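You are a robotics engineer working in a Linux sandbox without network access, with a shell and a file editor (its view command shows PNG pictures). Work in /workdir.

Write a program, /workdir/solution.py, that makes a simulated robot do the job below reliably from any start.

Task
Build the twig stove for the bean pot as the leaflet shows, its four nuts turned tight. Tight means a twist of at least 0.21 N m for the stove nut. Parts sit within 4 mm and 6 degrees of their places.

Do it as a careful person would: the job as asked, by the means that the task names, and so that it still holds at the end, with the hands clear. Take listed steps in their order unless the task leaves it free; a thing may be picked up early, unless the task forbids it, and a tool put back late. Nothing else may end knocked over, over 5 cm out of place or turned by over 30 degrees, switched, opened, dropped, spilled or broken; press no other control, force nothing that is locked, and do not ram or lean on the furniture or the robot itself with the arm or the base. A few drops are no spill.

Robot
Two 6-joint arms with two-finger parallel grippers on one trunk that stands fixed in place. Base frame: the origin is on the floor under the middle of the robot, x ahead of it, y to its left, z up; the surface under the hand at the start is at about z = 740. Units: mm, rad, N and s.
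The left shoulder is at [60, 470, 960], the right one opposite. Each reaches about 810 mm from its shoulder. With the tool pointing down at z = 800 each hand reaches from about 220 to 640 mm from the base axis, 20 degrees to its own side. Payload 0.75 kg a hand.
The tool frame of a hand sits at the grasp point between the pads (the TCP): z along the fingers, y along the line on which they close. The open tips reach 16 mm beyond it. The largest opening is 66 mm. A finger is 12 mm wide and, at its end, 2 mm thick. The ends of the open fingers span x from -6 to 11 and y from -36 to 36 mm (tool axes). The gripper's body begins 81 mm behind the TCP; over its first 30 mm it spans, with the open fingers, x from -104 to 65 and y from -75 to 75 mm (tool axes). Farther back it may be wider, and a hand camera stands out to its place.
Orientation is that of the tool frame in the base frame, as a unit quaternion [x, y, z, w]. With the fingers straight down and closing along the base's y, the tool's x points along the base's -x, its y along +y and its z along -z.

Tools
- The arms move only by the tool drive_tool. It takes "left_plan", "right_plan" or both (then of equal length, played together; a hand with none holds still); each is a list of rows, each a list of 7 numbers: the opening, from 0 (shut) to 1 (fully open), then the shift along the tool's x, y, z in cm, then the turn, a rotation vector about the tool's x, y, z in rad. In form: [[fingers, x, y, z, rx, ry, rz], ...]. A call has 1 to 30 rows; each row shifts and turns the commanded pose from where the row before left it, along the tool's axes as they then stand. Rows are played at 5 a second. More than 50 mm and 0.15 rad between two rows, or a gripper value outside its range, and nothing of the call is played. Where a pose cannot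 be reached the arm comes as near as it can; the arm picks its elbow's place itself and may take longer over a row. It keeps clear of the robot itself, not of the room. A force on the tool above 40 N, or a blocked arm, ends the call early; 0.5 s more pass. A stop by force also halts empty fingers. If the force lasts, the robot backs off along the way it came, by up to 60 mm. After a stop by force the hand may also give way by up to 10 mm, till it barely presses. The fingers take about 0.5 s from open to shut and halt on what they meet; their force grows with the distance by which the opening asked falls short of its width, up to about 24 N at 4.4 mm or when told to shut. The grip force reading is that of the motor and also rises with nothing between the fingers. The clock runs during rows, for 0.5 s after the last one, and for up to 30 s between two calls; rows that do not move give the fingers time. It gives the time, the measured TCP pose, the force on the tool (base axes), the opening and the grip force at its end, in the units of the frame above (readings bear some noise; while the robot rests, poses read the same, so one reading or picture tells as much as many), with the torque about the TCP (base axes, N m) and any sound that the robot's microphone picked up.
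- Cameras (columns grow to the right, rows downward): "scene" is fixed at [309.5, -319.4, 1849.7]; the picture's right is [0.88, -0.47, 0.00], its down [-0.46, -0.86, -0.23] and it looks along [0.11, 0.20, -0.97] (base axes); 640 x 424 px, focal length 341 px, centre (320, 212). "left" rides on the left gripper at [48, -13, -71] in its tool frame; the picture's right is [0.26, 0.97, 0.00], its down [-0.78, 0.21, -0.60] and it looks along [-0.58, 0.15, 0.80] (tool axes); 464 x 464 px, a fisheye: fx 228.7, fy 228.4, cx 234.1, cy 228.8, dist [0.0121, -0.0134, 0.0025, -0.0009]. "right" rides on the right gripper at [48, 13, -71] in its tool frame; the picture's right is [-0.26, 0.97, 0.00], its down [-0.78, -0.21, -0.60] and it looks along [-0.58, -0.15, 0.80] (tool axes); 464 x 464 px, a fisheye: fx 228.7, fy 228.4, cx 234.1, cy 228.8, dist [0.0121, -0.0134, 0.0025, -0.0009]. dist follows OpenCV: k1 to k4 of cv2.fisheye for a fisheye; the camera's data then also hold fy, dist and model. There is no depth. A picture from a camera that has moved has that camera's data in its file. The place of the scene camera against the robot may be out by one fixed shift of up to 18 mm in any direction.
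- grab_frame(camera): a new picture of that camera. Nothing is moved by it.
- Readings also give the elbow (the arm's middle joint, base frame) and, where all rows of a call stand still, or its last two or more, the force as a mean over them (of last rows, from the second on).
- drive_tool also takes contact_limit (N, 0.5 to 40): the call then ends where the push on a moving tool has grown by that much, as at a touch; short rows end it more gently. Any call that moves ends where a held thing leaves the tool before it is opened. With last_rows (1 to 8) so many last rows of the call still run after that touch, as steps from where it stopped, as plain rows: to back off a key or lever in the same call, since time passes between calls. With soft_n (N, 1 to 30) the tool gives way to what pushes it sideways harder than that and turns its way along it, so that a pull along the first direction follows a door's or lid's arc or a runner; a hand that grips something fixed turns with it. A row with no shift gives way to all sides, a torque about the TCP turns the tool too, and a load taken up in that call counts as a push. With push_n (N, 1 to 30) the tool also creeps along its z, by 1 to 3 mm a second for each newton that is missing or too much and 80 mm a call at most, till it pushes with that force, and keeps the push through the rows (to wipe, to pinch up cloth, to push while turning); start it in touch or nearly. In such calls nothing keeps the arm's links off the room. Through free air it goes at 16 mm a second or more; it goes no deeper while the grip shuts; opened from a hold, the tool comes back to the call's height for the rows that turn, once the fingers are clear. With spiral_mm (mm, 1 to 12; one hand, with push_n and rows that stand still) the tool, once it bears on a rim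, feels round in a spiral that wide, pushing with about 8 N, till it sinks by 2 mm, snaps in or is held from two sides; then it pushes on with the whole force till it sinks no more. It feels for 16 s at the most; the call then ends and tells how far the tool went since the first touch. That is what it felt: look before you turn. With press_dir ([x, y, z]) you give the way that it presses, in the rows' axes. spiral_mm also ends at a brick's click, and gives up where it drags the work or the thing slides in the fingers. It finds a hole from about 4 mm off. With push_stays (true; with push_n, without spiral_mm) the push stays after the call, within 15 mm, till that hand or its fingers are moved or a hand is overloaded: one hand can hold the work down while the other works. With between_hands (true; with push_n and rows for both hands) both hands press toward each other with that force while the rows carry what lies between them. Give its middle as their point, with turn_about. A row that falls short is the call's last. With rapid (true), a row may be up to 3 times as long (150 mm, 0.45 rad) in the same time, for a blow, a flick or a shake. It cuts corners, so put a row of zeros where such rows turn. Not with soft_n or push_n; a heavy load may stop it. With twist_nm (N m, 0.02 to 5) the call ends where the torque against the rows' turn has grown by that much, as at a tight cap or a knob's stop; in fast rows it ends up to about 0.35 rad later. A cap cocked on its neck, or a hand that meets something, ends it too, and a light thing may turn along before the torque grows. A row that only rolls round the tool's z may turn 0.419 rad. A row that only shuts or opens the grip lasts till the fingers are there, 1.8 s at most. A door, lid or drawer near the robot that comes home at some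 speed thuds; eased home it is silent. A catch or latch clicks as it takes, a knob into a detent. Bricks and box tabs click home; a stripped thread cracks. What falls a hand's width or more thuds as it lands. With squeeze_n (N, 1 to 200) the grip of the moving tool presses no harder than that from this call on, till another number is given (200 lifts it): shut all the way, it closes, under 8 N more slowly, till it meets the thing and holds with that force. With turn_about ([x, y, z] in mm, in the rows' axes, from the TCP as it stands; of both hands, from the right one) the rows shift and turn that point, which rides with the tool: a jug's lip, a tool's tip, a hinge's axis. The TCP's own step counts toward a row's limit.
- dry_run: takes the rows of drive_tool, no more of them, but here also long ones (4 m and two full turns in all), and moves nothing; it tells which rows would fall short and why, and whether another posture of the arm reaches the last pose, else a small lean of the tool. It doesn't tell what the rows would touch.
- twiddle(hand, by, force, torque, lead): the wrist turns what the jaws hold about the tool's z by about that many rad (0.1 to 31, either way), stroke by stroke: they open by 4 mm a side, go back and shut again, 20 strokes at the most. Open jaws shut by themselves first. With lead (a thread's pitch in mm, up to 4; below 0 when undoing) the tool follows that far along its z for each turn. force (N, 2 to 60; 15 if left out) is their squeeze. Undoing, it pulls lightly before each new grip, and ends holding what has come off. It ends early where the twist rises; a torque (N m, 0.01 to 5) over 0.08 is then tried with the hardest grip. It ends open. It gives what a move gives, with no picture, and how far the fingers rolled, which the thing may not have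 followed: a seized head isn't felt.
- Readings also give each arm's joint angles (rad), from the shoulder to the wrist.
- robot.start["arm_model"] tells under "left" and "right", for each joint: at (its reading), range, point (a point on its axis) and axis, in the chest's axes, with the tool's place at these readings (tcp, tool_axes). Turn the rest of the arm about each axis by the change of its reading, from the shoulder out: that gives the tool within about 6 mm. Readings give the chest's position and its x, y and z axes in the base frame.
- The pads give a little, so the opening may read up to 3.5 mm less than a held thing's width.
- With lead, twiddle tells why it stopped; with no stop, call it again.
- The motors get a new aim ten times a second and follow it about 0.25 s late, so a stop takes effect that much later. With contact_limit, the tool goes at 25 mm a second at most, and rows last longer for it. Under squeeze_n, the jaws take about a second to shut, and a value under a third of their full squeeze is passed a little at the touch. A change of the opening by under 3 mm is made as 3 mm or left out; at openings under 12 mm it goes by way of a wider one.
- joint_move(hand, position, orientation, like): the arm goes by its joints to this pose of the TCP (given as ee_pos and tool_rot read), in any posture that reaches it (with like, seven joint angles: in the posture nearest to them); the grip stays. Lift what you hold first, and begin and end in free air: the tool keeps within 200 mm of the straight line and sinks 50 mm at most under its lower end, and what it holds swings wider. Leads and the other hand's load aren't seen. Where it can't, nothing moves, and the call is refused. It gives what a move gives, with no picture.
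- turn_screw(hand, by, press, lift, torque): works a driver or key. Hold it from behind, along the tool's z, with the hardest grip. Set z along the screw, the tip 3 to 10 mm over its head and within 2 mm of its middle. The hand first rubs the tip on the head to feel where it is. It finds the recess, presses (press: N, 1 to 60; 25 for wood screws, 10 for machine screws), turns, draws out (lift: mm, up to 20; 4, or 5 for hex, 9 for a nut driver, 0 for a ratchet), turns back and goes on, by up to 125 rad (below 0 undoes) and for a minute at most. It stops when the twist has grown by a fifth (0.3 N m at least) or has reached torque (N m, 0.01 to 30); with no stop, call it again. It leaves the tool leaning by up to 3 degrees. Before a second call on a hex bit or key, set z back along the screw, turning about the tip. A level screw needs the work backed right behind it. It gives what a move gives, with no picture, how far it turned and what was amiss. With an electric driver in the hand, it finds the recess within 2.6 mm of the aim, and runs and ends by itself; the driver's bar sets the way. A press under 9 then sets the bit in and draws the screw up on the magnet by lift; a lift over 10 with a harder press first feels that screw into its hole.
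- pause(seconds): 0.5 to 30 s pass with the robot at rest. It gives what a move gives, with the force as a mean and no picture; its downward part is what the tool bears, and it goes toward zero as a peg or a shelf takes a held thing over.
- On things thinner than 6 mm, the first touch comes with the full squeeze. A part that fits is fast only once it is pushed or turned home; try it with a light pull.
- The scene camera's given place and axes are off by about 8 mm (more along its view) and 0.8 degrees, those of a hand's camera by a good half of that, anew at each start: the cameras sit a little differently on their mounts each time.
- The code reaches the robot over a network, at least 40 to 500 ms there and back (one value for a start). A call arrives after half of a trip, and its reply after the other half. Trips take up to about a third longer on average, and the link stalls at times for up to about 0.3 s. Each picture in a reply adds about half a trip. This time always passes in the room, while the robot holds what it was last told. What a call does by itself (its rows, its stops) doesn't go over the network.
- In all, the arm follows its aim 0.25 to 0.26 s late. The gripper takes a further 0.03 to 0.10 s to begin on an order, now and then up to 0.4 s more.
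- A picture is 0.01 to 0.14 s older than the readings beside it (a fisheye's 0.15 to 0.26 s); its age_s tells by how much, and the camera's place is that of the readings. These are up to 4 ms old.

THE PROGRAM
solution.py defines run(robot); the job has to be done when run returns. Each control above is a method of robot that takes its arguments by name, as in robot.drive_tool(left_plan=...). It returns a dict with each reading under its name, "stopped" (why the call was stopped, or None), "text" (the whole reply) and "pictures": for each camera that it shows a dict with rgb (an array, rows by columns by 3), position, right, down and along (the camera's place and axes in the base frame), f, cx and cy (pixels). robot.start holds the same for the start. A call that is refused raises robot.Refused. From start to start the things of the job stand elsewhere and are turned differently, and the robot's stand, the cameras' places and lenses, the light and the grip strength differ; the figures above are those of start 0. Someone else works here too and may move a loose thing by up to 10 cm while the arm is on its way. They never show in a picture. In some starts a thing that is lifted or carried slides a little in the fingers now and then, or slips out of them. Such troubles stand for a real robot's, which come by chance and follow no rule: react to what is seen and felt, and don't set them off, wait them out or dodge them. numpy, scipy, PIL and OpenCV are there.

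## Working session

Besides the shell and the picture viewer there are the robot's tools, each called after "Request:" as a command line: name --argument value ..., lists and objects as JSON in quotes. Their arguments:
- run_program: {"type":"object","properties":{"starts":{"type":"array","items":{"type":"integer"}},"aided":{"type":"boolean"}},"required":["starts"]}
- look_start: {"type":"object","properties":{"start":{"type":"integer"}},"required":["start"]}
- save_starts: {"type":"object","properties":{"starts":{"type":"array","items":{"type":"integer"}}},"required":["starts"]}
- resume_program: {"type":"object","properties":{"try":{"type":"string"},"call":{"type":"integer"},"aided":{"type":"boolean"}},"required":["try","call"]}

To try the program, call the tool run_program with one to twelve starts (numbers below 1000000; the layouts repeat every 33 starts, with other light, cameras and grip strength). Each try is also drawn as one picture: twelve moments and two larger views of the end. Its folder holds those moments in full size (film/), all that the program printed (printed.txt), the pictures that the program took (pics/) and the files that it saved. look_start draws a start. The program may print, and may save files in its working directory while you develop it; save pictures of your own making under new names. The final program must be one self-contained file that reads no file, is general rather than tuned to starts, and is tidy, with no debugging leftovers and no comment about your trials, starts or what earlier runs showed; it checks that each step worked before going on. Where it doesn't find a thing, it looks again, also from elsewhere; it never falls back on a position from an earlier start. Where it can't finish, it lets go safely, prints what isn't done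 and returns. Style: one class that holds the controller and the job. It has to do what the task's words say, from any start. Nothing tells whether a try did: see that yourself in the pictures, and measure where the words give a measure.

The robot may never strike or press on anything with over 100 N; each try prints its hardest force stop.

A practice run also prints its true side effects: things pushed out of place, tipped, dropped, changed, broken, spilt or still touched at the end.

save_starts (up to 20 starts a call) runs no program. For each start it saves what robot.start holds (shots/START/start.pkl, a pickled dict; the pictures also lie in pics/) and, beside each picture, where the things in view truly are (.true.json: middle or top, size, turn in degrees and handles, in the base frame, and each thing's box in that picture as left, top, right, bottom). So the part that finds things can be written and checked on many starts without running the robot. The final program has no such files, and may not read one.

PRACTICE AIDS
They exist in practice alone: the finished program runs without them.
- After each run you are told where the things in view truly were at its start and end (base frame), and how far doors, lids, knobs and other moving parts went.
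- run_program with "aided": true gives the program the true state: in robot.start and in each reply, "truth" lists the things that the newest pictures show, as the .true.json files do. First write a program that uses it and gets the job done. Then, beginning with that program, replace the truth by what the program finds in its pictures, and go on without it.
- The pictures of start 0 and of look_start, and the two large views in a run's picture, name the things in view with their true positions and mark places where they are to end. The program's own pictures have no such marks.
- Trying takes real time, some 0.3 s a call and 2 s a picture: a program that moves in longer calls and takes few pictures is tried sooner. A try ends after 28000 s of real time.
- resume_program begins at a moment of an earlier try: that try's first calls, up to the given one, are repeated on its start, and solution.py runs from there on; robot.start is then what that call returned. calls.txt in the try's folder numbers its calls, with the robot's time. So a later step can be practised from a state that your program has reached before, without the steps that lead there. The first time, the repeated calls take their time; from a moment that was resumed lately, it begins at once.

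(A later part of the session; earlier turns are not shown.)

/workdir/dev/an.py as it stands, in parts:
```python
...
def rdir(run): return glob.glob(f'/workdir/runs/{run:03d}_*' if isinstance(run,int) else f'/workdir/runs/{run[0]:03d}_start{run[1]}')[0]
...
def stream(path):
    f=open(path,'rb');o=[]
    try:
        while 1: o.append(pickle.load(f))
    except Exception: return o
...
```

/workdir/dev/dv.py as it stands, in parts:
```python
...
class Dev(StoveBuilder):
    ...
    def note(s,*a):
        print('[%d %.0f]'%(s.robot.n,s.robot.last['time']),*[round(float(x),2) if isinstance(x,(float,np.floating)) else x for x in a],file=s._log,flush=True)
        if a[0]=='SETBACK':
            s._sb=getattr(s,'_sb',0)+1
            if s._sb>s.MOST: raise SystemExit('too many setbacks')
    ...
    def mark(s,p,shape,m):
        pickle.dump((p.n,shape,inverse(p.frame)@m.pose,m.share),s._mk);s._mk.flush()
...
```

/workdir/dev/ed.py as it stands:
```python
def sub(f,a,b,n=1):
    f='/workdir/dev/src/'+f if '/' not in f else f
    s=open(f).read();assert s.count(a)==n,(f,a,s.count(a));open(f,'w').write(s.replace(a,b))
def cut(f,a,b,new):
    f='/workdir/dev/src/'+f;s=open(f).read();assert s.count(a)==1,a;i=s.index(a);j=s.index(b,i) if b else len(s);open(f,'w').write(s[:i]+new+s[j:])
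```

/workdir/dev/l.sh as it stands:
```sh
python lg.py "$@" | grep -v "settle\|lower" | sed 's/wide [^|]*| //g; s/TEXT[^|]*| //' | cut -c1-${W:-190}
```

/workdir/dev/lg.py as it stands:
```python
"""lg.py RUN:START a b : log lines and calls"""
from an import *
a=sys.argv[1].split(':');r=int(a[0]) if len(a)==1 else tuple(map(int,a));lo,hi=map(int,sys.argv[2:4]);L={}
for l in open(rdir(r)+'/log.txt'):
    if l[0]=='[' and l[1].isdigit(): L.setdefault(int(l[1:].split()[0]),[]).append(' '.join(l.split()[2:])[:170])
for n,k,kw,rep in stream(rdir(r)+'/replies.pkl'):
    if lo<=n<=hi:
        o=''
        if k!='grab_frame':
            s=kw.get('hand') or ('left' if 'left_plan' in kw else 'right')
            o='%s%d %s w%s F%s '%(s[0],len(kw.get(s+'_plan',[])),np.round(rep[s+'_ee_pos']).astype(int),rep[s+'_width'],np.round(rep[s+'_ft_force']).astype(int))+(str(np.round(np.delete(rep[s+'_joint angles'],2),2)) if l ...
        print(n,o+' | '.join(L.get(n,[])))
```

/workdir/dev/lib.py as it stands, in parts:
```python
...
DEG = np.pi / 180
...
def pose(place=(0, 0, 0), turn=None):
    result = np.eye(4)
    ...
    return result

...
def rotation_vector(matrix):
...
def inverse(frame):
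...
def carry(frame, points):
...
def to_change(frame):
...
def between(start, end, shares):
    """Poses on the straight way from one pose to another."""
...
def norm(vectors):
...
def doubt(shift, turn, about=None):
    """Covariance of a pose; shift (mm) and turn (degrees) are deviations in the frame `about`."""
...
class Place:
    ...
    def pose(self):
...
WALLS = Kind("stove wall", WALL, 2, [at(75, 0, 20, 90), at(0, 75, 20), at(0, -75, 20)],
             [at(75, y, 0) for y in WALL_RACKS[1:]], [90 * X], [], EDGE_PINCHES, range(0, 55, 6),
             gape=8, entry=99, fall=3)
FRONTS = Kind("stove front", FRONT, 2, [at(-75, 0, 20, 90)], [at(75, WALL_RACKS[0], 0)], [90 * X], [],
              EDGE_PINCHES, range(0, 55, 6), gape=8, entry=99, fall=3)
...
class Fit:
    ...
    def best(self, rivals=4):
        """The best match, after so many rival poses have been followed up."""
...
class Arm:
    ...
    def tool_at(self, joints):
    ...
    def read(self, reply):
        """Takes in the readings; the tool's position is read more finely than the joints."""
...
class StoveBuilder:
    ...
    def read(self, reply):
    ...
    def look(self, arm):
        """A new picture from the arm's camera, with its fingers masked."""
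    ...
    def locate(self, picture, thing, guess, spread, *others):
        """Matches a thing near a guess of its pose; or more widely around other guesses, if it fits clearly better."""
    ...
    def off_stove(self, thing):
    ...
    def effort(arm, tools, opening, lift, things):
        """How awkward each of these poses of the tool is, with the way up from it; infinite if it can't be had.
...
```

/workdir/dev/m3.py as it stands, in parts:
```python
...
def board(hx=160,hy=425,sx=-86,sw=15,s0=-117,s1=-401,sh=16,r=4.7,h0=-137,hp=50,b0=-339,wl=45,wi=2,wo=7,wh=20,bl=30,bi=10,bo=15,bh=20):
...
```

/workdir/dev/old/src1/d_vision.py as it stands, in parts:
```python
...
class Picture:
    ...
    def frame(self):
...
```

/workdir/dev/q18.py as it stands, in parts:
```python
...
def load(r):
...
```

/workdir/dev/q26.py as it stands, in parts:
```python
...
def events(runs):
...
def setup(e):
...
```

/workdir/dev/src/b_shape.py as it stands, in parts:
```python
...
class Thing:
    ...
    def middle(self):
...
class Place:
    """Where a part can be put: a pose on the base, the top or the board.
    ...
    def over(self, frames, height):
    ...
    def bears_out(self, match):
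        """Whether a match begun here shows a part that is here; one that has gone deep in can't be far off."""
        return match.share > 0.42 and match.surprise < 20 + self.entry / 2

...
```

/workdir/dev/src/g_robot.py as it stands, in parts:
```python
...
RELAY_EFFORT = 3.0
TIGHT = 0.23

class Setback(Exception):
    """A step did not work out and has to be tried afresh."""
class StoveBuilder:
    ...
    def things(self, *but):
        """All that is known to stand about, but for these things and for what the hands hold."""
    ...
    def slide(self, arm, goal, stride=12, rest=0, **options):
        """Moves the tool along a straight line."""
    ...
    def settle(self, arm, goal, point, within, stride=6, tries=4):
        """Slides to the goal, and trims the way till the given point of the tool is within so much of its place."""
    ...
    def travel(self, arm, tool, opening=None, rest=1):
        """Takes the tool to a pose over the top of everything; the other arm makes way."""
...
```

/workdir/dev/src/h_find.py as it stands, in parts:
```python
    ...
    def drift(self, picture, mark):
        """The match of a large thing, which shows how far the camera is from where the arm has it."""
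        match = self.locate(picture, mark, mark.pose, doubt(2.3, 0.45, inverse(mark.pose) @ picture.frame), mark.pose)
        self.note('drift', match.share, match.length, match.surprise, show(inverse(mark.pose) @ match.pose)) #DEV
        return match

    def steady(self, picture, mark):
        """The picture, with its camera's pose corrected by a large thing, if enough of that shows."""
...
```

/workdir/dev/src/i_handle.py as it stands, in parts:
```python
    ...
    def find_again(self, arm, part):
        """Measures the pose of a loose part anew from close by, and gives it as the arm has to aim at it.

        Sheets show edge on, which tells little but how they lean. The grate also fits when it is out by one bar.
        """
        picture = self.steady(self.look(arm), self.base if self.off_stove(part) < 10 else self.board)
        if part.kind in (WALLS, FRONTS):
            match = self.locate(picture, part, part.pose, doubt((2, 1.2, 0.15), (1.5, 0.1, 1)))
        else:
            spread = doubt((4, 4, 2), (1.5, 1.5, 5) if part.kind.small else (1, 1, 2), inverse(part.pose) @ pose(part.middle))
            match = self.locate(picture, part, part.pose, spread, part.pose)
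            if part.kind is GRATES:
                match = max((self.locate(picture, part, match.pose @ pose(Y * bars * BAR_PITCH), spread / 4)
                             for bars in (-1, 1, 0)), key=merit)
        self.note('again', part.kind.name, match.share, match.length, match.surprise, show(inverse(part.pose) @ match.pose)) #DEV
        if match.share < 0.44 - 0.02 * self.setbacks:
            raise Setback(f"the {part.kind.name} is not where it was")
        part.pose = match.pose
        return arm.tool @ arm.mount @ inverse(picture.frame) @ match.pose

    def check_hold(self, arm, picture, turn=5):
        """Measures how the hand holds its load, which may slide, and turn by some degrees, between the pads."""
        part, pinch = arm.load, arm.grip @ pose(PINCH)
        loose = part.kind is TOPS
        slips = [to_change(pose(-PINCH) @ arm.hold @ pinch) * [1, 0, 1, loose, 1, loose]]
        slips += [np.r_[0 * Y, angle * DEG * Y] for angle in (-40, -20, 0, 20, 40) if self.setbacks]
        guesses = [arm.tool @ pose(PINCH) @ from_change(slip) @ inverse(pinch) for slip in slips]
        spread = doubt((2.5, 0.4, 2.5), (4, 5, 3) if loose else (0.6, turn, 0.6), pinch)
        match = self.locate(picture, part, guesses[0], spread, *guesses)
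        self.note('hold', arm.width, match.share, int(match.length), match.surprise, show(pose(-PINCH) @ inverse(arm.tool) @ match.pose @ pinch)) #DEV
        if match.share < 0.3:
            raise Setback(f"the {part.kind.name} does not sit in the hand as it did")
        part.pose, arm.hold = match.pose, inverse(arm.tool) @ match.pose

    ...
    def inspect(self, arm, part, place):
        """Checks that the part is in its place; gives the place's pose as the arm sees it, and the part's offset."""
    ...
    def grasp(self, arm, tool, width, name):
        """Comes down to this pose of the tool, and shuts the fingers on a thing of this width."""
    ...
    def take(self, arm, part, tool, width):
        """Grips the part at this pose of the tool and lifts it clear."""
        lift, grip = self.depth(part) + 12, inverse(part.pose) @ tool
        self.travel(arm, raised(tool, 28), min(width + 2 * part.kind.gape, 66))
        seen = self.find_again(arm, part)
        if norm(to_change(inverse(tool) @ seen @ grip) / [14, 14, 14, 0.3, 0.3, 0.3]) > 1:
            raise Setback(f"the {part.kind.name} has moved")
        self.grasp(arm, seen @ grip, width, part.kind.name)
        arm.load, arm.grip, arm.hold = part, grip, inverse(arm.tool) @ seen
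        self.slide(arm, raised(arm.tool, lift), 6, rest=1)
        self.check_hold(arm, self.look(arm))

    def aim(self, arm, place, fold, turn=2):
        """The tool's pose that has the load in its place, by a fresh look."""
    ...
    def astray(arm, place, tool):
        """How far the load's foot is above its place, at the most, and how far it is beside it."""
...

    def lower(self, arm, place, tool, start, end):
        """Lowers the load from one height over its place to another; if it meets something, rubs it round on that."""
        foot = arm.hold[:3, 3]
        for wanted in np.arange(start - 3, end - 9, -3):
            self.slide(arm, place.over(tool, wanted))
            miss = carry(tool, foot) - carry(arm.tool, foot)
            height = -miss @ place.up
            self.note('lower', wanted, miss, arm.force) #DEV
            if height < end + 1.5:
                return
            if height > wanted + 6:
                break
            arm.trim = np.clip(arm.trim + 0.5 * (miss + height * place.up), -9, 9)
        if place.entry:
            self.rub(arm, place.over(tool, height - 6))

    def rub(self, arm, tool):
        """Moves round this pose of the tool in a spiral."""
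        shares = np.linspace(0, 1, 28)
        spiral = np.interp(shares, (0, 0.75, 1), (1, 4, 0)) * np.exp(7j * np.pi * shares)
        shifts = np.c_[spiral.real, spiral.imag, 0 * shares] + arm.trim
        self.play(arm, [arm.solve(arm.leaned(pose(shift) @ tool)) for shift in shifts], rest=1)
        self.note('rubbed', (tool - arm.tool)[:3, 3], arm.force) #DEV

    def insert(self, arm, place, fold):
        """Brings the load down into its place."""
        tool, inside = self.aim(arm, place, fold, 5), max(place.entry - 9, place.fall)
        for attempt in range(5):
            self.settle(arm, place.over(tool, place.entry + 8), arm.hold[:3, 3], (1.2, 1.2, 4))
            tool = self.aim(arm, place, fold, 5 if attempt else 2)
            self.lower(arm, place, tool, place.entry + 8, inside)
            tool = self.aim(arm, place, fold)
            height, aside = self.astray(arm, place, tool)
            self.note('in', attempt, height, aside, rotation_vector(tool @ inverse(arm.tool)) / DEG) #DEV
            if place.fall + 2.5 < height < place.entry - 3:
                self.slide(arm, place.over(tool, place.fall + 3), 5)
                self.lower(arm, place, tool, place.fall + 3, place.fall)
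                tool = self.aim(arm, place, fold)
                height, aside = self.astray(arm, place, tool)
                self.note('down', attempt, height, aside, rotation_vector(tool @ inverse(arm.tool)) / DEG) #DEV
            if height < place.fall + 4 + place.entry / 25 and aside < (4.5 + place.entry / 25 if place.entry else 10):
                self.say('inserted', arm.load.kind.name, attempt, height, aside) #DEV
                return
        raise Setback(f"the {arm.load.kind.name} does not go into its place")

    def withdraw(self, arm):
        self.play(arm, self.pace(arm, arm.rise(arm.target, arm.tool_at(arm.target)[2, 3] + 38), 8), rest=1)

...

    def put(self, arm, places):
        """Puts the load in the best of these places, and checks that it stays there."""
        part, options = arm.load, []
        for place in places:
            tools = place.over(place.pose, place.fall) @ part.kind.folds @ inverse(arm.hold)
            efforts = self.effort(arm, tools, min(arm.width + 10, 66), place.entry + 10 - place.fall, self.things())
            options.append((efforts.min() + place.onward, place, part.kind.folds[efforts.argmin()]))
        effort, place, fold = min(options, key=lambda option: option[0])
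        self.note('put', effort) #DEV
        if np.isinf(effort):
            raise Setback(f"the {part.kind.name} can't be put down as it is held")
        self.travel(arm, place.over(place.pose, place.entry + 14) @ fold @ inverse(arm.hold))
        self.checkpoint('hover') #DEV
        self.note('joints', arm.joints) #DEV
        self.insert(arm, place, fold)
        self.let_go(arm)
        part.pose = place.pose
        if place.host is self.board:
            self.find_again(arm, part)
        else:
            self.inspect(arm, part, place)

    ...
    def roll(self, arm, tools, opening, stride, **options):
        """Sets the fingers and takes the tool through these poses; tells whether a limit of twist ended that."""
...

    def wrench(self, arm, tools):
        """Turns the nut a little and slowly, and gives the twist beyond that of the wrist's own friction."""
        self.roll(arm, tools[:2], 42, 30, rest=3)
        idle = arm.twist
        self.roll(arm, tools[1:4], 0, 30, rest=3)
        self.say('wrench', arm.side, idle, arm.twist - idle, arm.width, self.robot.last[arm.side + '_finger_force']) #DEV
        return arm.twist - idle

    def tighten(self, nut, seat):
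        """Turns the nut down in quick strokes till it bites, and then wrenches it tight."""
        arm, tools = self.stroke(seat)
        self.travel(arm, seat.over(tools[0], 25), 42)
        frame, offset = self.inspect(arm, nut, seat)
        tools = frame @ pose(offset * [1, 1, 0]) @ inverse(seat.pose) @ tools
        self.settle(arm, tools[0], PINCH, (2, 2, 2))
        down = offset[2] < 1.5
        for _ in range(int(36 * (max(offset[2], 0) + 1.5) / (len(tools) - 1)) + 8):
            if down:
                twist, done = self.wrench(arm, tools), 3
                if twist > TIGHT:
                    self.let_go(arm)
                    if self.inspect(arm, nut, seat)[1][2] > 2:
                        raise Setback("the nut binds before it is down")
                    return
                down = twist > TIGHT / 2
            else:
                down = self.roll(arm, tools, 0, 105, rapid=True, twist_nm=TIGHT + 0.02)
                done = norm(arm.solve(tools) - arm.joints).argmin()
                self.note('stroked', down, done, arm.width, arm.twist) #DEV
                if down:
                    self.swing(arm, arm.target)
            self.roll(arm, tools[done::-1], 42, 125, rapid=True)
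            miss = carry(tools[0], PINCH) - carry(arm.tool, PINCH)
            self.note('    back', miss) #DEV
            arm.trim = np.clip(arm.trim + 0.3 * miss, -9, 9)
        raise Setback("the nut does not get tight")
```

```bash
cd /workdir/dev; cat tr.py; W=170 sh l.sh 52:57 300 350 | head -40
```

```text
"""tr.py RUN:START name n n ... : truth of things at looks"""
from an import *
a=sys.argv[1].split(':');r=tuple(map(int,a))
for n in sys.argv[3:]:
    d=pickle.load(open(rdir(r)+'/looks/%04d.pkl'%int(n),'rb'))
    for t in d['truth']:
        if any(k in t['name'] for k in sys.argv[2].split(',')): print(n,{k:v for k,v in t.items() if k not in('box','handles')})
302 hold 17.7 0.8 536 5.67 [ 1.2 -0. 1.4 -1.4 -1.8 -0.4] | drift 0.61 1493.18 3.21 [ 0.8 0.9 1.4 -0.1 -0.6 0.1] | in 0 -0.58 0.81 [ 0.17 -0.24 -0.09] | * inserted fire br
303 r1 [ 396 -149  858] w28.7 F[1 2 3] TEXT stops so far: 2
304 r9 [ 398 -149  898] w28.7 F[ 0  0 -6] TEXT stops so far: 2
305 drift 0.64 2444.18 2.78 [ 0.4 0.4 0.9 -0.1 -0.6 0.2] | * seated fire brick 0.88 3.48 [-0.1 0.6 -0.8 0.1 0.8 -0.1] | CHECKPOINT fitted fire brick | * move stove wall 1
306 r30 [ 464 -485  897] w18.7 F[10 -1 -1] TEXT stops so far: 2
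307 r2 [ 462 -486  878] w18.7 F[2 0 4] TEXT stops so far: 2
308 drift 0.61 1217.14 8.14 [-0.3 -0.8 -5.2 0.1 -0.6 0.1] | again stove wall 0.86 601.53 24.46 [ 6.4 -3.7 0.1 -2.9 0. -0.6]
313 r1 [ 468 -484  844] w2.7 F[4 1 0] gripped 2.7 2.6
314 r11 [ 468 -483  884] w2.7 F[ 2  0 -8] TEXT stops so far: 2
315 hold 2.7 0.8 651 11.56 [ 6.8 -0.1 -5.8 -0.3 -0.8 -0. ] | put inf | SETBACK the stove wall can't be put down as it is held
316 r3 [ 467 -482  883] w2.7 F[3 1 0] TEXT stops so far: 2
317 r9 [ 467 -482  918] w2.7 F[ 1 -1 -9] TEXT stops so far: 2
318 r0 [ 468 -482  919] w2.7 F[ 3  0 -7] put 4.49
319 r3 [ 468 -486  876] w2.7 F[1 0 1] CHECKPOINT hover | joints [-0.07 0.33 1.76 0.08 1.09 0.01]
320 hold 2.7 0.85 654 0.28 [ 7.5 -0.2 -5.4 -0. -0.9 -0. ] | drift 0.7 979.59 4.48 [ -1.2 -2. -18. -0.7 -0.1 0.2]
324 hold 2.7 0.81 653 0.39 [ 7.1 -0.2 -5.2 0.1 -0.5 0.1] | drift 0.75 934.83 5.54 [ -2.1 -2.2 -22.4 -1.3 -0.3 0.2]
333 r29 [ 468 -487  844] w2.7 F[2 0 0] rubbed [-0.76 0.2 -6.01] [ 1.8 -0.2 -0.4]
334 hold 2.7 0.86 509 0.45 [ 7.5 -0.2 -5.7 0.2 0.1 0.1] | drift 0.77 858.28 5.2 [ -2.3 -2.1 -22.1 -1.4 -0.1 0.3] | in 0 10.91 0.9 [ 0.04 -0.32 -0.26]
335 r1 [ 469 -488  844] w2.7 F[4 0 6] TEXT stops so far: 2
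337 r29 [ 469 -487  844] w2.7 F[ 4  0 -4] rubbed [-1.14 0.59 -6.04] [ 3.5 0.4 -3.5]
338 hold 2.7 0.87 505 0.23 [ 7.4 -0.1 -6.6 0.1 0.3 0. ] | drift 0.78 817.71 6.33 [ 5.2 -2.4 -23. -1.5 -0.4 0.3] | down 0 11.35 6.03 [-0.1 -0.16 -0.04]
341 hold 2.7 0.77 659 1.15 [ 8.1 0.1 -7.1 -0.5 -1.1 -0.3] | drift 0.63 836.99 8.86 [-1.7 -0.7 -2.8 0.5 0.2 0.2]
349 hold 2.7 0.75 661 0.66 [ 8.6 0.1 -6.9 -0.2 -1.2 -0.4] | drift 0.73 875.71 4.43 [ -2.3 -2.2 -19.9 -1.1 -0.4 0.3] | in 1 14.0 0.68 [-1.54 -0.7 0.18]
350 r5 [ 468 -488  844] w2.9 F[-8  0 19] TEXT stops so far: 2
```

```bash
cd /workdir/dev; cat q26.py; cat an.py; cat q28.py | head -40
```

```text
"""replays the close looks before a grip"""
from an import *
import re
from multiprocessing import Pool
def events(runs):
    o=[]
    for d in sorted(sum((glob.glob('/workdir/runs/%03d_*'%a) for a in runs),[])):
        r=tuple(map(int,d.split('/')[-1].split('_start')));cks=sorted(int(f.split('_')[-1][:-4]) for f in glob.glob(d+'/ck_*.pkl'))
        for l in open(d+'/log.txt'):
            m=re.match(r'\[(\d+) \d+\] again (\w+ \w+) (\S+) (\S+) (\S+) \[(.*)\]',l)
            if m:
                n=int(m[1]);c=[k for k in cks if k<=n]
                if c: o.append((r,n,c[-1],m[2],float(m[3]),np.array(m[6].split(),float)))
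    return o
def setup(e):
    r,n,c,name,share,ch=e;b=state(r,c);p=look(r,n,b.arms);kind=next(k for k in STEPS if k.name==name)
    for t,s in zip(b.fixtures,(TABLE_TOP,STAND,BOARD,BASE,LEAFLET,WALL_AND_SILL)): t.shape=s
    for q in b.parts: q.kind=next(k for k in STEPS if k.name==q.kind.name);q.shape=q.kind.shape
    T=[x for x in stream(rdir(r)+'/marks.pkl') if x[0]==n][-1][2];old=p.frame@T;guess=old@inverse(from_change(ch*[1,1,1,DEG,DEG,DEG]))
    held=[a.load for a in b.arms if a.load and a.load.kind is kind]
    near=min((q for q in b.parts if q.kind is kind),key=lambda q:norm(q.pose[:3,3]-guess[:3,3]))
    part=near if norm(near.pose[:3,3]-guess[:3,3])<10 or not held else held[0]
    for a in b.arms: a.load=None;a.joints=a.solve(a.home)
    part.pose=guess;p.arm=b.arms[p.arm.side=='right'];p.arm.joints=p.joints;b.setbacks=0
    return b,p,part,old
def work(e):
    b,p,part,old=setup(e);b.look=lambda arm:p;N=[];b.note=lambda *a:N.append(a);g=part.pose;f=p.frame
    try: b.find_again(p.arm,part)
    except Setback: pass
    old=p.frame@inverse(f)@old
    def rel(T): return '%5.1f %5.1f %5.1f'%(carry(T,part.shape.creases[0])[:,2].min()-752,np.arcsin(T[2,0])/DEG,np.arcsin(T[2,1])/DEG)
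    return '%s %4d %-11s| guess %s | old %.2f %s | new %.2f %4.1f %s dxy %s'%(e[0],e[1],e[3],rel(g),e[4],rel(old),N[-1][2],N[-1][4],rel(part.pose),(part.middle-carry(old,part.shape.middle))[:2].round(1))
if __name__=='__main__':
    E=[e for e in events([49,50]) if any(w in e[3] for w in sys.argv[1].split(','))]
    for o in Pool(2).imap(work,E[:int(sys.argv[2])]): print(o,flush=True)
"""offline analysis of Dev runs"""
from mv import *
def rdir(run): return glob.glob(f'/workdir/runs/{run:03d}_*' if isinstance(run,int) else f'/workdir/runs/{run[0]:03d}_start{run[1]}')[0]
def lookn(run): return [int(f[-8:-4]) for f in sorted(glob.glob(rdir(run)+'/looks/*.pkl'))]
def look(run,n,arms=None):
    d=pickle.load(open(rdir(run)+'/looks/%04d.pkl'%n,'rb'));p=Picture(d['data']);a=Arm(d['side']);a.errors=d['errors'];a.mount=d['mount'];a.joints=d['joints'];a.width=d['width']
    if arms: b=arms[d['side']=='right'];a.errors=b.errors;a.mount=b.mount
    p.arm=a;p.joints=d['joints'];p.frame=a.tool@a.mount;p.n=n;p.truth=d['truth']
    for piece in Hand(d['width']).pieces(): p.cover(carry(inverse(a.mount),piece))
    return p
def stream(path):
    f=open(path,'rb');o=[]
    try:
        while 1: o.append(pickle.load(f))
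    except Exception: return o
def ck(run,n=None):
    fs=sorted(glob.glob(rdir(run)+'/ck_*.pkl'),key=lambda f:int(f.split('_')[-1][:-4]))
    return pickle.load(open(fs[-1] if n is None else fs[0] if n==0 else rdir(run)+'/ck_%d.pkl'%n,'rb'))
def lab(im,t):
    im=np.ascontiguousarray(im).copy();cv2.putText(im,str(t),(4,18),0,.6,(255,255,0),2);return im
def surveys():
    o={}
    for d in sorted(glob.glob('/workdir/runs/*/ck_*.pkl')):
        r,s=d.split('/')[-2].split('_start')
        if 19<=int(r)<=23: o[int(s)]=(int(r),int(s))
    return [o[k] for k in sorted(o)]
def filepic(f):
    d=json.load(open(f[:-4]+'.json'));d['rgb']=cv2.imread(f)[...,::-1];return Picture(d)
def survey(r,pics=True):
    c=ck(r);b=StoveBuilder.__new__(StoveBuilder);b.step=None;b.setbacks=0;b.__dict__.update(c);b.note=b.say=lambda *a:None
    for t,s in zip(b.fixtures,(TABLE_TOP,STAND,BOARD,BASE,LEAFLET,WALL_AND_SILL)): t.shape=s
    aside=min(b.board.pose[1,3],-18)
    if len(b.fixtures)<6: b.fixtures.append(Thing(WALL_AND_SILL,pose(Y*aside)))
    for a in b.arms: a.__dict__.update({**Arm(a.side).__dict__,**{k:v for k,v in a.__dict__.items() if k!='home'}})
    b.right.elbow_room=20-aside
    return b,[look(r,n,b.arms) for n in lookn(r)] if pics else None
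def truths(r):
    seen={}
    for n,k,kw,rep in stream(rdir(r)+'/replies.pkl'):
        for t in rep.get('truth') or []:
            if not any(u['name']==t['name'] and norm(np.subtract(u['centre'],t['centre']))<6 for u in seen.values()): seen[len(seen)]=t
    return list(seen.values())
def state(run,n=None):
    b=StoveBuilder.__new__(StoveBuilder);b.__dict__.update(ck(run,n));b.note=b.say=lambda *a:None;b.mark=lambda *a:None
    return b
from an import *
import lib
C=[c for c in pickle.load(open('/tmp/holds.pkl','rb')) if c[0][0]==51 and c[2]=='stove wall']
class W(Shape):
    def __init__(s,t,graze,ends):
        super().__init__([(-67,67,-t/2,t/2,0,99)],rings=[((14.5*i,t/2*sd,89),Y,2.7) for i in range(-3,4) for sd in SIDES]);s.graze=graze;s.ends=ends;s.t=t
    def outline(s,eye):
        ps=[s.creases]+[s._circle(c,a,r)[:2] for c,a,r in s.rings if abs(unit(eye-c)@a)>s.graze]
        for k in range(s.ends):
            for x in (-67,67):
                for z in (0,99): ps.append((np.array([[x,(k+.5)/s.ends*1.2-.6,z]]),np.array([[0,1.2,0]])))
        return tuple(np.vstack(c) for c in zip(*ps))
P=[look(c[0],c[1]) for c in C]
def trial(name,sh,spr):
    R=[];S=[];rg=np.random.default_rng(0);sha=[]
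    for c,p in zip(C,P):
        pinch=c[3]@pose(PINCH);o=[]
        for k in range(3):
            slip=np.zeros(6) if k==0 else rg.normal(size=6)*[2.5,0,2.5,0,4*DEG,0]
            g=p.arm.tool@pose(PINCH)@from_change(slip)@inverse(pinch)
            m=Fit([p],sh,g,doubt(*spr,pinch),[]).best();o.append(show(pose(-PINCH)@inverse(p.arm.tool)@m.pose@pinch)*[1,p.arm.sign,1,p.arm.sign,1,p.arm.sign]);sha.append(m.share)
        R.append(o[0]);S.append(np.std(o,0))
    print(name,'mean',np.mean(R,0),'sd',np.std(R,0),'rep',np.sqrt(np.mean(np.square(S),0))[::2],round(np.mean(sha),3),flush=True)
    return np.array(R)
if __name__=='__main__':
  for t in (2.6,3.0,3.2):
    for graze in (0,.35):
        for ends in (0,6):
            trial((t,graze,ends),W(t,graze,ends),((2.5,.4,2.5),(.6,5,.6)))
```

```bash
cd /workdir/dev; cat > q29.py <<'E'
"""close looks at walls against the hold measured after the grip"""
from q26 import *
def truth(e):
    r,n=e[:2];d=rdir(r);L=open(d+'/log.txt').read().split('\n');i=next(i for i,l in enumerate(L) if l.startswith('[%d '%n) and 'again' in l)
    g=h=None
    for l in L[i+1:i+30]:
        if 'SETBACK' in l or '* move' in l: return
        if 'gripped' in l: g=int(l[1:].split()[0])
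        if ' hold ' in l and g: h=int(l[1:].split()[0]);break
    if not h: return
    p=look(r,h);T=[x for x in stream(d+'/marks.pkl') if x[0]==h][0][2]
    sh=WALL if 'wall' in e[3] else FRONT
    m=Fit([p],sh,p.frame@T,doubt((3,.5,5),(.6,3,.6),at(0,0,89)),[]).best()
    if m.share<.6: return
    j=[x for x in stream(d+'/moves.pkl') if x[0]==g][-1][1][p.arm.side=='right'][1]
    return p.arm.tool_at(j)@inverse(p.arm.tool)@m.pose
def work(e):
    T=truth(e)
    if T is None: return
    b,p,part,old=setup(e);f=p.frame.copy();out=[]
    if b.off_stove(part)<10: return
    for mode,sp in V:
        p.frame=f.copy()
        if mode:
            m=b.locate(p,b.board,b.board.pose,doubt(*mode,inverse(b.board.pose)@p.frame))
            if m.length>500 and m.share>.43: p.frame=b.board.pose@inverse(m.pose)@p.frame
        m=b.locate(p,part,part.pose,doubt(*sp));S=f@inverse(p.frame)@m.pose
        out.append(np.r_[carry(inverse(T)@S,(0,0,89))-(0,0,89),m.share])
    return e[:2],np.array(out)
V=[((2.3,.45),((2,1.2,.15),(1.5,.1,1))),((2.3,.45),((2,1.2,2),(1.5,.1,1))),((1,.3),((2,1.2,.15),(1.5,.1,1))),((1,.3),((2.5,1.5,1.5),(1.5,.3,1))),(None,((3,2,.15),(1.5,.1,1))),(None,((3,2,1.5),(1.5,.4,1))),(None,((3,2,3),(1.5,.6,1)))]
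if __name__=='__main__':
    E=[e for e in events([49,50,51,52]) if e[3] in('stove wall','stove front')]
    R=[o for o in Pool(2).imap(work,E) if o];A=np.array([o[1] for o in R]);print(len(R))
    for i,v in enumerate(V): print(v,'mean',A[:,i].mean(0),'sd',A[:,i].std(0),'max',np.abs(A[:,i]-A[:,i].mean(0)).max(0))
    pickle.dump(R,open('/tmp/q29.pkl','wb'))
E
time python q29.py
```

```text
67
((2.3, 0.45), ((2, 1.2, 0.15), (1.5, 0.1, 1))) mean [-0.17 -0.62 -1.73  0.71] sd [2.26 1.2  5.69 0.11] max [ 8.29  4.23 23.98  0.35]
((2.3, 0.45), ((2, 1.2, 2), (1.5, 0.1, 1))) mean [ 0.16 -0.48  0.06  0.74] sd [1.83 1.23 4.35 0.11] max [ 8.21  3.78 20.4   0.38]
((1, 0.3), ((2, 1.2, 0.15), (1.5, 0.1, 1))) mean [-0.06 -0.61 -1.57  0.72] sd [2.05 1.22 5.17 0.1 ] max [ 8.94  4.19 23.36  0.35]
((1, 0.3), ((2.5, 1.5, 1.5), (1.5, 0.3, 1))) mean [ 0.1  -0.41 -0.08  0.75] sd [1.89 1.17 4.27 0.09] max [ 8.77  3.77 19.51  0.34]
(None, ((3, 2, 0.15), (1.5, 0.1, 1))) mean [ 0.07 -0.46 -0.57  0.74] sd [1.76 1.15 4.39 0.09] max [ 8.96  4.05 21.08  0.29]
(None, ((3, 2, 1.5), (1.5, 0.4, 1))) mean [ 0.1  -0.37  0.54  0.75] sd [1.87 1.16 4.01 0.09] max [ 8.7   3.65 18.67  0.28]
(None, ((3, 2, 3), (1.5, 0.6, 1))) mean [ 0.1  -0.35  0.81  0.75] sd [1.85 1.19 3.77 0.09] max [ 8.49  3.41 16.38  0.3 ]
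real	0m20.892s
user	0m32.666s
sys	0m1.304s
```

```bash
cd /workdir/dev; cat > /tmp/e.py <<'E'
import pickle,numpy as np
np.set_printoptions(precision=1,suppress=True,linewidth=200)
R=pickle.load(open('/tmp/q29.pkl','rb'))
for k,a in R:
    if np.abs(a[[0,5,6]][:,[0,2]]).max()>4.5: print(k,a[0,:3],a[5,:3],a[6,:3],(a[[0,5,6],3]*100).astype(int))
A=np.array([a for k,a in R]);print(np.median(np.abs(A-np.median(A,0)),0)*1.48)
E
python - < /tmp/e.py
```

```text
((49, 37), 239) [-2.  -0.7 -5.7] [-1.2 -0.4 -3.4] [-1.2 -0.4 -3.4] [61 65 66]
((49, 37), 407) [-1.2 -4.9 -3.1] [-2.6 -4.   2.9] [-3.1 -3.7  5.6] [64 68 71]
((49, 42), 531) [7.7 0.9 3.9] [4.9 0.9 4. ] [5.  0.8 3.7] [41 46 44]
((50, 34), 269) [-0.8 -0.6 -5.5] [ 1.7 -0.2 -0.6] [ 1.6 -0.2 -0.7] [68 69 70]
((50, 34), 357) [-1.7  0.2 14.2] [-3.5  0.5 15.3] [-3.2  0.5 15.6] [85 87 87]
((50, 37), 296) [ 2.4 -0.1 12.2] [ 3.3  0.3 15.7] [ 3.4  0.3 15.7] [66 61 61]
((50, 37), 912) [-8.5 -3.2 22.3] [-8.6 -3.6 19.2] [-8.4 -3.8 17.2] [51 54 53]
((50, 42), 284) [ 6.1 -1.1 -4.4] [ 2.6 -0.3  1. ] [-2.  -0.3  0.9] [68 74 75]
((51, 37), 259) [-2.6 -0.9 -8.2] [-0.9 -0.5 -4.7] [-0.5 -0.5 -4.3] [58 64 63]
((51, 39), 223) [-2.1 -3.3 -7.4] [-0.2 -3.2 -0.3] [-0.2 -3.2 -0.2] [88 92 92]
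((51, 39), 499) [-2.1 -0.1 -8.2] [-0.4  0.1 -2.2] [-0.4  0.1 -2.1] [89 92 93]
((51, 39), 587) [ -0.7  -0.1 -13.9] [-0.3  0.8 -4.7] [-0.2  1.1 -2.2] [60 69 71]
((51, 43), 242) [-1.6 -0.4 -6.1] [-0.6 -0.  -2.2] [-0.4  0.1 -1.4] [74 75 74]
((51, 43), 404) [ -2.2  -0.6 -10.1] [ 0.1 -0.2  0.2] [ 0.2 -0.1  0.7] [70 83 80]
((51, 43), 463) [ 0.7  0.2 -7.5] [ 4.1  0.3 -2.6] [0.3 0.4 0.3] [85 90 93]
((51, 55), 326) [ -3.   -0.6 -11.8] [-5.3  0.2 -6.4] [-1.3  0.5 -4.2] [83 82 87]
((52, 37), 319) [1.1 0.5 1.7] [2.3 0.9 5.5] [2.2 0.9 5.1] [66 65 69]
((52, 42), 524) [ 2.5 -0.2 -6.5] [ 2.9  0.4 -0. ] [ 7.1  0.3 -1.1] [71 79 76]
((52, 43), 262) [-1.6 -0.2 -7. ] [-0.3  0.3 -1.4] [0.2 0.5 1.1] [73 76 78]
((52, 43), 291) [ -2.3   0.  -10.2] [-0.6  0.8 -2.6] [-0.2  0.9 -1.4] [68 71 72]
((52, 43), 319) [-1.2  0.5 -6. ] [-0.2  0.9 -2.2] [-0.1  0.9 -1.5] [73 74 74]
((52, 43), 347) [-1.2  0.1 -5.8] [0.1 0.6 0. ] [-0.3  0.4 -1.9] [69 72 69]
((52, 55), 331) [-1.4 -0.4 -7.1] [-0.3  0.1 -2.4] [0.4 0.6 0.8] [71 73 71]
((52, 57), 308) [ -3.4  -1.7 -10.3] [-0.3 -1.4  0.5] [-0.3 -1.4  0.7] [80 89 89]
[[1.6 0.8 4.5 0.1]
 [1.1 0.7 1.8 0.1]
 [1.4 0.8 3.7 0.1]
 [0.9 0.8 1.8 0.1]
 [1.  0.7 2.3 0.1]
 [0.9 0.7 1.5 0.1]
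 [0.9 0.8 1.4 0.1]]
```

```bash
cd /workdir/dev; cat > q30.py <<'E'
"""close looks at other parts against the hold measured after the grip"""
from q26 import *
def truth(e,sh):
    r,n=e[:2];d=rdir(r);L=open(d+'/log.txt').read().split('\n');i=next(i for i,l in enumerate(L) if l.startswith('[%d '%n) and 'again' in l)
    g=h=None
    for l in L[i+1:i+30]:
        if 'SETBACK' in l or '* move' in l: return
        if 'gripped' in l: g=int(l[1:].split()[0])
        if ' hold ' in l and g: h=int(l[1:].split()[0]);break
    if not h: return
    p=look(r,h);x=[x for x in stream(d+'/marks.pkl') if x[0]==h][0]
    if x[3]<.6: return
    j=[x for x in stream(d+'/moves.pkl') if x[0]==g][-1][1][p.arm.side=='right'][1]
    return p.arm.tool_at(j)@inverse(p.arm.tool)@p.frame@x[2]
def work(e):
    try: b,p,part,old=setup(e)
    except Exception: return
    T=truth(e,part.shape)
    if T is None or b.off_stove(part)<10: return
    f=p.frame.copy();out=[];dr=None
    for mode,sp in V:
        p.frame=f.copy()
        if mode:
            m=b.locate(p,b.board,b.board.pose,doubt(*mode,inverse(b.board.pose)@p.frame))
            if m.length>500 and m.share>.43: p.frame=b.board.pose@inverse(m.pose)@p.frame
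            if dr is None: dr=carry(f@inverse(p.frame),part.middle)-part.middle
        m=b.locate(p,part,part.pose,doubt(sp,(1.5,1.5,5) if part.kind.small else (1,1,2),inverse(part.pose)@pose(part.middle)),part.pose);S=f@inverse(p.frame)@m.pose
        out.append(np.r_[carry(S,part.shape.middle)-carry(T,part.shape.middle),m.share])
    return e[:2],e[3],np.array(out),dr
V=[((2.3,.45),(4,4,2)),(None,(4,4,2)),(None,(4.5,4.5,2.8))]
if __name__=='__main__':
    E=[e for e in events([50,51,52]) if e[3] not in('stove wall','stove front')]
    R=[o for o in Pool(2).imap(work,E) if o]
    for k in sorted({o[1] for o in R}):
        A=np.array([o[2] for o in R if o[1]==k]);D=np.array([o[3] for o in R if o[1]==k]);print(k,len(A),'board drift',D.mean(0),D.std(0))
        for i,v in enumerate(V): print('   ',v,'mean',A[:,i].mean(0),'sd',A[:,i,:3].std(0),'rob',np.median(np.abs(A[:,i,:3]-np.median(A[:,i,:3],0)),0)*1.48)
E
time python q30.py
```

```text
ash pan 21 board drift [ 0.02 -0.28  0.24] [0.22 1.26 0.54]
    ((2.3, 0.45), (4, 4, 2)) mean [-0.06  0.15 -0.35  0.8 ] sd [0.69 0.71 0.64] rob [0.42 0.65 0.46]
    (None, (4, 4, 2)) mean [-0.06  0.16 -0.33  0.8 ] sd [0.69 0.72 0.63] rob [0.43 0.67 0.46]
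    (None, (4.5, 4.5, 2.8)) mean [-0.16  0.15 -0.4   0.8 ] sd [0.85 0.71 0.7 ] rob [0.42 0.65 0.53]
fire brick 61 board drift [-0.22  0.17 -0.42] [0.99 1.06 1.4 ]
    ((2.3, 0.45), (4, 4, 2)) mean [-0.06 -0.14 -0.26  0.79] sd [0.9  1.13 1.04] rob [0.53 0.75 0.67]
    (None, (4, 4, 2)) mean [-0.07 -0.09 -0.26  0.79] sd [0.98 1.08 1.05] rob [0.6  0.74 0.74]
    (None, (4.5, 4.5, 2.8)) mean [-0.08 -0.11 -0.33  0.79] sd [0.92 0.81 0.94] rob [0.6  0.67 0.73]
fire grate 18 board drift [ 0.07 -0.04 -0.05] [0.2  0.13 0.29]
    ((2.3, 0.45), (4, 4, 2)) mean [ 0.03  0.01 -0.07  0.73] sd [0.53 0.55 0.25] rob [0.45 0.43 0.31]
    (None, (4, 4, 2)) mean [ 0.03  0.01 -0.07  0.73] sd [0.53 0.55 0.25] rob [0.45 0.42 0.31]
    (None, (4.5, 4.5, 2.8)) mean [ 0.04  0.01 -0.07  0.73] sd [0.53 0.54 0.25] rob [0.42 0.41 0.31]
pot rest 34 board drift [ 0.65  0.41 -0.37] [0.99 1.22 1.44]
    ((2.3, 0.45), (4, 4, 2)) mean [-0.12 -0.1   0.3   0.74] sd [0.5  0.75 2.27] rob [0.46 0.68 0.67]
    (None, (4, 4, 2)) mean [-0.09 -0.08  0.41  0.75] sd [0.45 0.73 1.95] rob [0.44 0.63 0.64]
    (None, (4.5, 4.5, 2.8)) mean [-0.09 -0.1   0.5   0.74] sd [0.46 0.78 2.36] rob [0.45 0.7  0.6 ]
stove nut 41 board drift [ 0.24 -0.06 -0.35] [0.72 0.82 1.44]
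    ((2.3, 0.45), (4, 4, 2)) mean [-0.16 -0.05 -0.07  0.76] sd [0.82 1.03 1.11] rob [0.51 0.83 0.49]
    (None, (4, 4, 2)) mean [-0.15 -0.05 -0.09  0.76] sd [0.83 1.04 1.14] rob [0.57 0.83 0.6 ]
    (None, (4.5, 4.5, 2.8)) mean [-0.15 -0.05 -0.09  0.76] sd [0.82 1.05 1.13] rob [0.56 0.85 0.67]
stove top 9 board drift [0.11 0.   0.08] [0.31 0.   0.23]
    ((2.3, 0.45), (4, 4, 2)) mean [-0.07 -0.39  2.6   0.74] sd [0.83 0.59 1.5 ] rob [1.02 0.77 1.29]
    (None, (4, 4, 2)) mean [-0.06 -0.39  2.6   0.74] sd [0.83 0.59 1.5 ] rob [1.02 0.77 1.29]
    (None, (4.5, 4.5, 2.8)) mean [-0.07 -0.39  2.6   0.74] sd [0.83 0.59 1.5 ] rob [1.01 0.77 1.3 ]
twig bar 9 board drift [1.11 0.59 0.39] [0.88 0.93 1.22]
    ((2.3, 0.45), (4, 4, 2)) mean [-0.44  0.36  0.79  0.72] sd [0.7 0.9 1.6] rob [0.56 0.97 1.19]
    (None, (4, 4, 2)) mean [-0.44  0.33  0.05  0.72] sd [0.65 0.78 2.28] rob [0.58 0.75 1.35]
    (None, (4.5, 4.5, 2.8)) mean [-0.57  0.44  0.67  0.72] sd [0.6  0.81 1.62] rob [0.27 1.1  1.43]
real	0m25.104s
user	0m38.297s
sys	0m1.984s
```

```bash
cd /workdir/dev; cat > /tmp/e.py <<'E'
import glob,re,collections,numpy as np
np.set_printoptions(precision=2,suppress=True,linewidth=200)
R=collections.defaultdict(list);H=collections.defaultdict(list)
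for f in sorted(glob.glob('/workdir/runs/0[45]*/log.txt')):
    if int(f.split('/')[3][:3])<48: continue
    m=None
    for l in open(f):
        w=l.split()
        if '* move' in l: m=' '.join(w[4:6])
        if '* seated' in l: R[' '.join(w[4:6])].append((float(w[6]),float(w[7]),f.split('/')[3][1:3]+':'+f.split('/')[3][9:],w[0]))
        if len(w)>4 and w[2]=='hold': H[m].append(float(w[4]))
for k,v in R.items():
    v.sort();print(k,len(v),np.percentile([x[0] for x in v],[10,50]),[x for x in v if x[0]<.52][-7:],'| hold',np.percentile(H[k],[2,5,10,25,50]))
E
python - < /tmp/e.py | cut -c1-400
```

```text
ash pan 23 [0.71 0.77] [] | hold [0.59 0.62 0.63 0.71 0.76]
fire grate 23 [0.65 0.73] [] | hold [0.65 0.67 0.68 0.72 0.76]
fire brick 66 [0.79 0.85] [] | hold [0.63 0.65 0.67 0.72 0.76]
stove wall 63 [0.6  0.77] [(0.42, 19.7, '52:61', '[371')] | hold [0.51 0.58 0.62 0.69 0.75]
stove front 11 [0.64 0.73] [] | hold [0.62 0.65 0.69 0.71 0.76]
stove top 9 [0.66 0.74] [] | hold [0.64 0.67 0.68 0.74 0.76]
stove nut 106 [0.71 0.79] [] | hold [0.56 0.6  0.64 0.69 0.73]
pot rest 20 [0.72 0.77] [] | hold [0.58 0.62 0.68 0.73 0.8 ]
twig bar 5 [0.83 0.87] [] | hold [0.62 0.65 0.66 0.68 0.71]
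```

```bash
cd /workdir/dev; grep -n "steady(self.look(arm), self.base" src/i_handle.py; cat > /tmp/e.py <<'E'
from ed import sub, cut
f='i_handle.py'
sub(f,'''        """Measures the pose of a loose part anew from close by, and gives it as the arm has to aim at it.

        Sheets show edge on, which tells little but how they lean. The grate also fits when it is out by one bar.
        """
        picture = self.steady(self.look(arm), self.base if self.off_stove(part) < 10 else self.board)
        if part.kind in (WALLS, FRONTS):
            match = self.locate(picture, part, part.pose, doubt((2, 1.2, 0.15), (1.5, 0.1, 1)))''','''        """Measures the pose of a loose part anew from close by.

        Sheets show edge on and are easily mistaken. The grate also fits when it is out by one bar.
        """
        picture = self.look(arm)
        if part.kind in (WALLS, FRONTS):
            match = self.locate(picture, part, part.pose, doubt((3, 2, 2.5), (1.5, 0.5, 1)))''')
sub(f,'''        part.pose = match.pose
        return arm.tool @ arm.mount @ inverse(picture.frame) @ match.pose
''','''        part.pose = match.pose
''')
sub(f,'''        seen = self.find_again(arm, part)
        if norm(to_change(inverse(tool) @ seen @ grip) / [14, 14, 14, 0.3, 0.3, 0.3]) > 1:
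            raise Setback(f"the {part.kind.name} has moved")
        self.grasp(arm, seen @ grip, width, part.kind.name)
        arm.load, arm.grip, arm.hold = part, grip, inverse(arm.tool) @ seen''','''        self.find_again(arm, part)
        if norm(to_change(inverse(tool) @ part.pose @ grip) / [14, 14, 14, 0.3, 0.3, 0.3]) > 1:
            raise Setback(f"the {part.kind.name} has moved")
        self.grasp(arm, part.pose @ grip, width, part.kind.name)
        arm.load, arm.grip, arm.hold = part, grip, inverse(arm.tool) @ part.pose''')
sub(f,'''        slips += [np.r_[0 * Y, angle''','''        slips += [slips[0] - np.r_[depth * Z, 0 * Z] for depth in (12, 25, 40) if depth < part.shape.middle[2]]
        slips += [np.r_[0 * Y, angle''')
cut(f,'    def lower(self','    def rub(self','''    def lower(self, arm, place, tool, start, end):
        """Lowers the load from one height over its place to another; if it meets something, rubs it round on that."""
        def offset():
            return carry(arm.tool, arm.hold[:3, 3]) - carry(tool, arm.hold[:3, 3])

        for wanted in np.arange(start - 3, end - 9, -3):
            self.slide(arm, place.over(tool, wanted))
            height = offset() @ place.up
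            self.note('lower', wanted, -offset(), arm.force) #DEV
            if height < end + 1.5:
                return
            if height < wanted + 6:
                arm.trim = np.clip(arm.trim + 0.5 * (height * place.up - offset()), -9, 9)
                continue
            if place.entry:
                self.rub(arm, place.over(tool, height - 6))
            if not end + 1.5 < offset() @ place.up < height - 3.5:
                return

''')
cut(f,'    def insert(self','    def withdraw(self','''    def insert(self, arm, place, fold):
        """Brings the load down into its place: first a little way in, and if it got there, all the way."""
        tool, entered = self.aim(arm, place, fold, 5), 0.9 * place.entry - 2
        for attempt in range(5):
            self.settle(arm, place.over(tool, place.entry + 8), arm.hold[:3, 3], (1.2, 1.2, 4))
            tool = self.aim(arm, place, fold, 5 if attempt else 2)
            self.lower(arm, place, tool, place.entry + 8, max(entered - 6 - place.entry / 25, place.fall))
            tool = self.aim(arm, place, fold)
            height, aside = self.astray(arm, place, tool)
            self.note('in', attempt, height, aside, rotation_vector(tool @ inverse(arm.tool)) / DEG) #DEV
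            if place.fall + 2.5 < height < entered and aside < 5.5 + attempt / 2:
                self.slide(arm, place.over(tool, min(place.fall + 9, height)), 5)
                self.lower(arm, place, tool, min(place.fall + 9, height), place.fall)
                tool = self.aim(arm, place, fold)
                height, aside = self.astray(arm, place, tool)
                self.note('down', attempt, height, aside, rotation_vector(tool @ inverse(arm.tool)) / DEG) #DEV
            if height < place.fall + 4 + place.entry / 25 and aside < 9:
                self.say('inserted', arm.load.kind.name, attempt, height, aside) #DEV
                return
        raise Setback(f"the {arm.load.kind.name} does not go into its place")

''')
cut(f,'    def put(self','        self.travel(arm, place.over(place.pose, place.entry + 14)','''    def best_place(self, arm, places):
        """The best of these places, and the load's fold there; it is let go higher if the fingers lack room."""
        folds = arm.load.kind.folds
        for extra in (0, 4, 8):
            options = []
            for place in places:
                place = Place(place.host, place.frame, place.entry, place.fall + extra, min(place.onward, 60))
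                if not extra or not place.entry or place.fall < place.entry / 2:
                    tools = place.over(place.pose, place.fall) @ folds @ inverse(arm.hold)
                    efforts = self.effort(arm, tools, min(arm.width + 10, 66), place.entry + 10 - place.fall, self.things())
                    options.append((efforts.min() + place.onward, place, folds[efforts.argmin()]))
            effort, *best = min(options, key=lambda option: option[0], default=[np.inf])
            self.note('put', effort) #DEV
            if np.isfinite(effort):
                return best
        raise Setback(f"the {arm.load.kind.name} can't be put down as it is held")

    def put(self, arm, places):
        """Puts the load in the best of these places, and checks that it stays there."""
        part, (place, fold) = arm.load, self.best_place(arm, places)
''')
cut(f,'    def wrench(self','    def tighten(self','''    def wrench(self, arm, tools):
        """Turns the nut on in small steps, and gives the greatest twist beyond that of the wrist's own friction."""
        steps, twists = between(tools[0], tools[3], np.linspace(0, 1.5, 10)), [0.0]
        self.roll(arm, steps[:2], 42, 30, rest=3)
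        idle = arm.twist
        for step in steps[2:, None]:
            self.roll(arm, step, 0, 30, rest=2)
            twists.append(arm.twist - idle)
            if twists[-2] > TIGHT:
                break
        self.say('wrench', arm.side, idle, np.array(twists[1:]), arm.width, self.robot.last[arm.side + '_finger_force']) #DEV
        return max(twists)

''')
sub(f,'''if self.inspect(arm, nut, seat)[1][2] > 2:''','''if self.inspect(arm, nut, seat)[1][2] > 3 + self.setbacks / 4:''')
sub(f,'twist_nm=TIGHT + 0.02','twist_nm=TIGHT')
sub('g_robot.py','TIGHT = 0.23','TIGHT = 0.25')
sub('b_shape.py','match.share > 0.42 and','match.share > 0.48 and')
sub('h_find.py','''        match = self.locate(picture, mark, mark.pose, doubt(2.3, 0.45, inverse(mark.pose) @ picture.frame), mark.pose)
''','''        eye = pose(carry(inverse(mark.pose), picture.eye))
        spread = doubt((2.3, 2.3, 0.2), (0.3, 0.3, 0.45), eye) if mark is self.board else doubt(2.3, 0.45, eye)
        match = self.locate(picture, mark, mark.pose, spread, mark.pose)
''')
E
python - < /tmp/e.py && sh build.sh && python -c "import lib" && cat q18.py | head -60
```

```text
8:        picture = self.steady(self.look(arm), self.base if self.off_stove(part) < 10 else self.board)
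from an import *
from multiprocessing import Pool
def load(r):
    b,_=survey(r,0);b.parts=pickle.load(open('/tmp/parts%d.pkl'%r[1],'rb'))
    for p in b.parts: p.kind=next(k for k in STEPS if k.name==p.kind.name);p.shape=p.kind.shape;p.fitted=False
    b.in_work=None
    return b
def one(r):
    b=load(r);t0=time.time();o=['%d'%r[1]]
    def move(part,places):
        c,a,t,w=b.first_move(part,places);L='Y' if part.kind is BARS else part.kind.name.split()[1][0].upper()
        if np.isinf(c): o.append('%s!!(%.0f)'%(L,b.taking(part)[0].min()));raise Setback()
        hold=inverse(t)@part.pose
        E=[b.effort(a,p.over(p.pose,p.fall)@part.kind.folds@inverse(hold),min(w+10,66),p.entry+10-p.fall,b.things(part)).min()+p.onward for p in places]
        p=places[int(np.argmin(E))];part.pose=p.pose
        o.append('%s%s%.0f%s%s'%(L,a.side[0],c,'~'*bool(p.onward),'?!'*bool(np.isinf(min(E)))))
        if part.kind is TOPS: o[-1]+='[%.0f %.2f %.2f]'%(np.arccos(-t[2,2])/DEG,a.overload(a.solve(t),7,(t@hold)[:3,3]),min(a.overload(a.solve(p.pose@f@inverse(hold)),7,p.pose[:3,3]) for f in TOPS.folds))
    b.move=move;b.tighten=lambda n,s:o.append('t%d'%len(b.stroke(s)[1]));b.checkpoint=lambda *a:None
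    def drag(arm,tool,way,width):
        b.shift_stove(b.dragged(carry(inverse(b.base.pose)@tool,PINCH),way/10,10)[-1]@inverse(b.base.pose));o.append('DRAG%s%s>%s%s'%(arm.side[0],way[:2].round(),show(b.base.pose)[[0,1,5]].round(),b.remoteness(b.base.pose).round()))
    b.drag=drag
    for b.step in STEPS:
        if b.step in (PANS,BRICKS):
            try: b.arrange()
            except Setback: o.append('ARR!')
        while b.loose(b.step):
            try: b.fit_next()
            except Setback:
                p,s=b.next_pair(b.loose(b.step),b.vacant(b.step));p.pose=s.pose;p.fitted=True;o.append('XX')
    return ' '.join(x for x in o if x[2:].strip('~') not in list('01234567') or x[0]=='t' and int(x[1:])<8)+' %ds'%(time.time()-t0)
if __name__=='__main__':
    for o in Pool(2).imap(one,[x for x in surveys() if (len(sys.argv)<2 or x[1] in map(int,sys.argv[1:])) and x[1]!=63]): print(o,flush=True)
```

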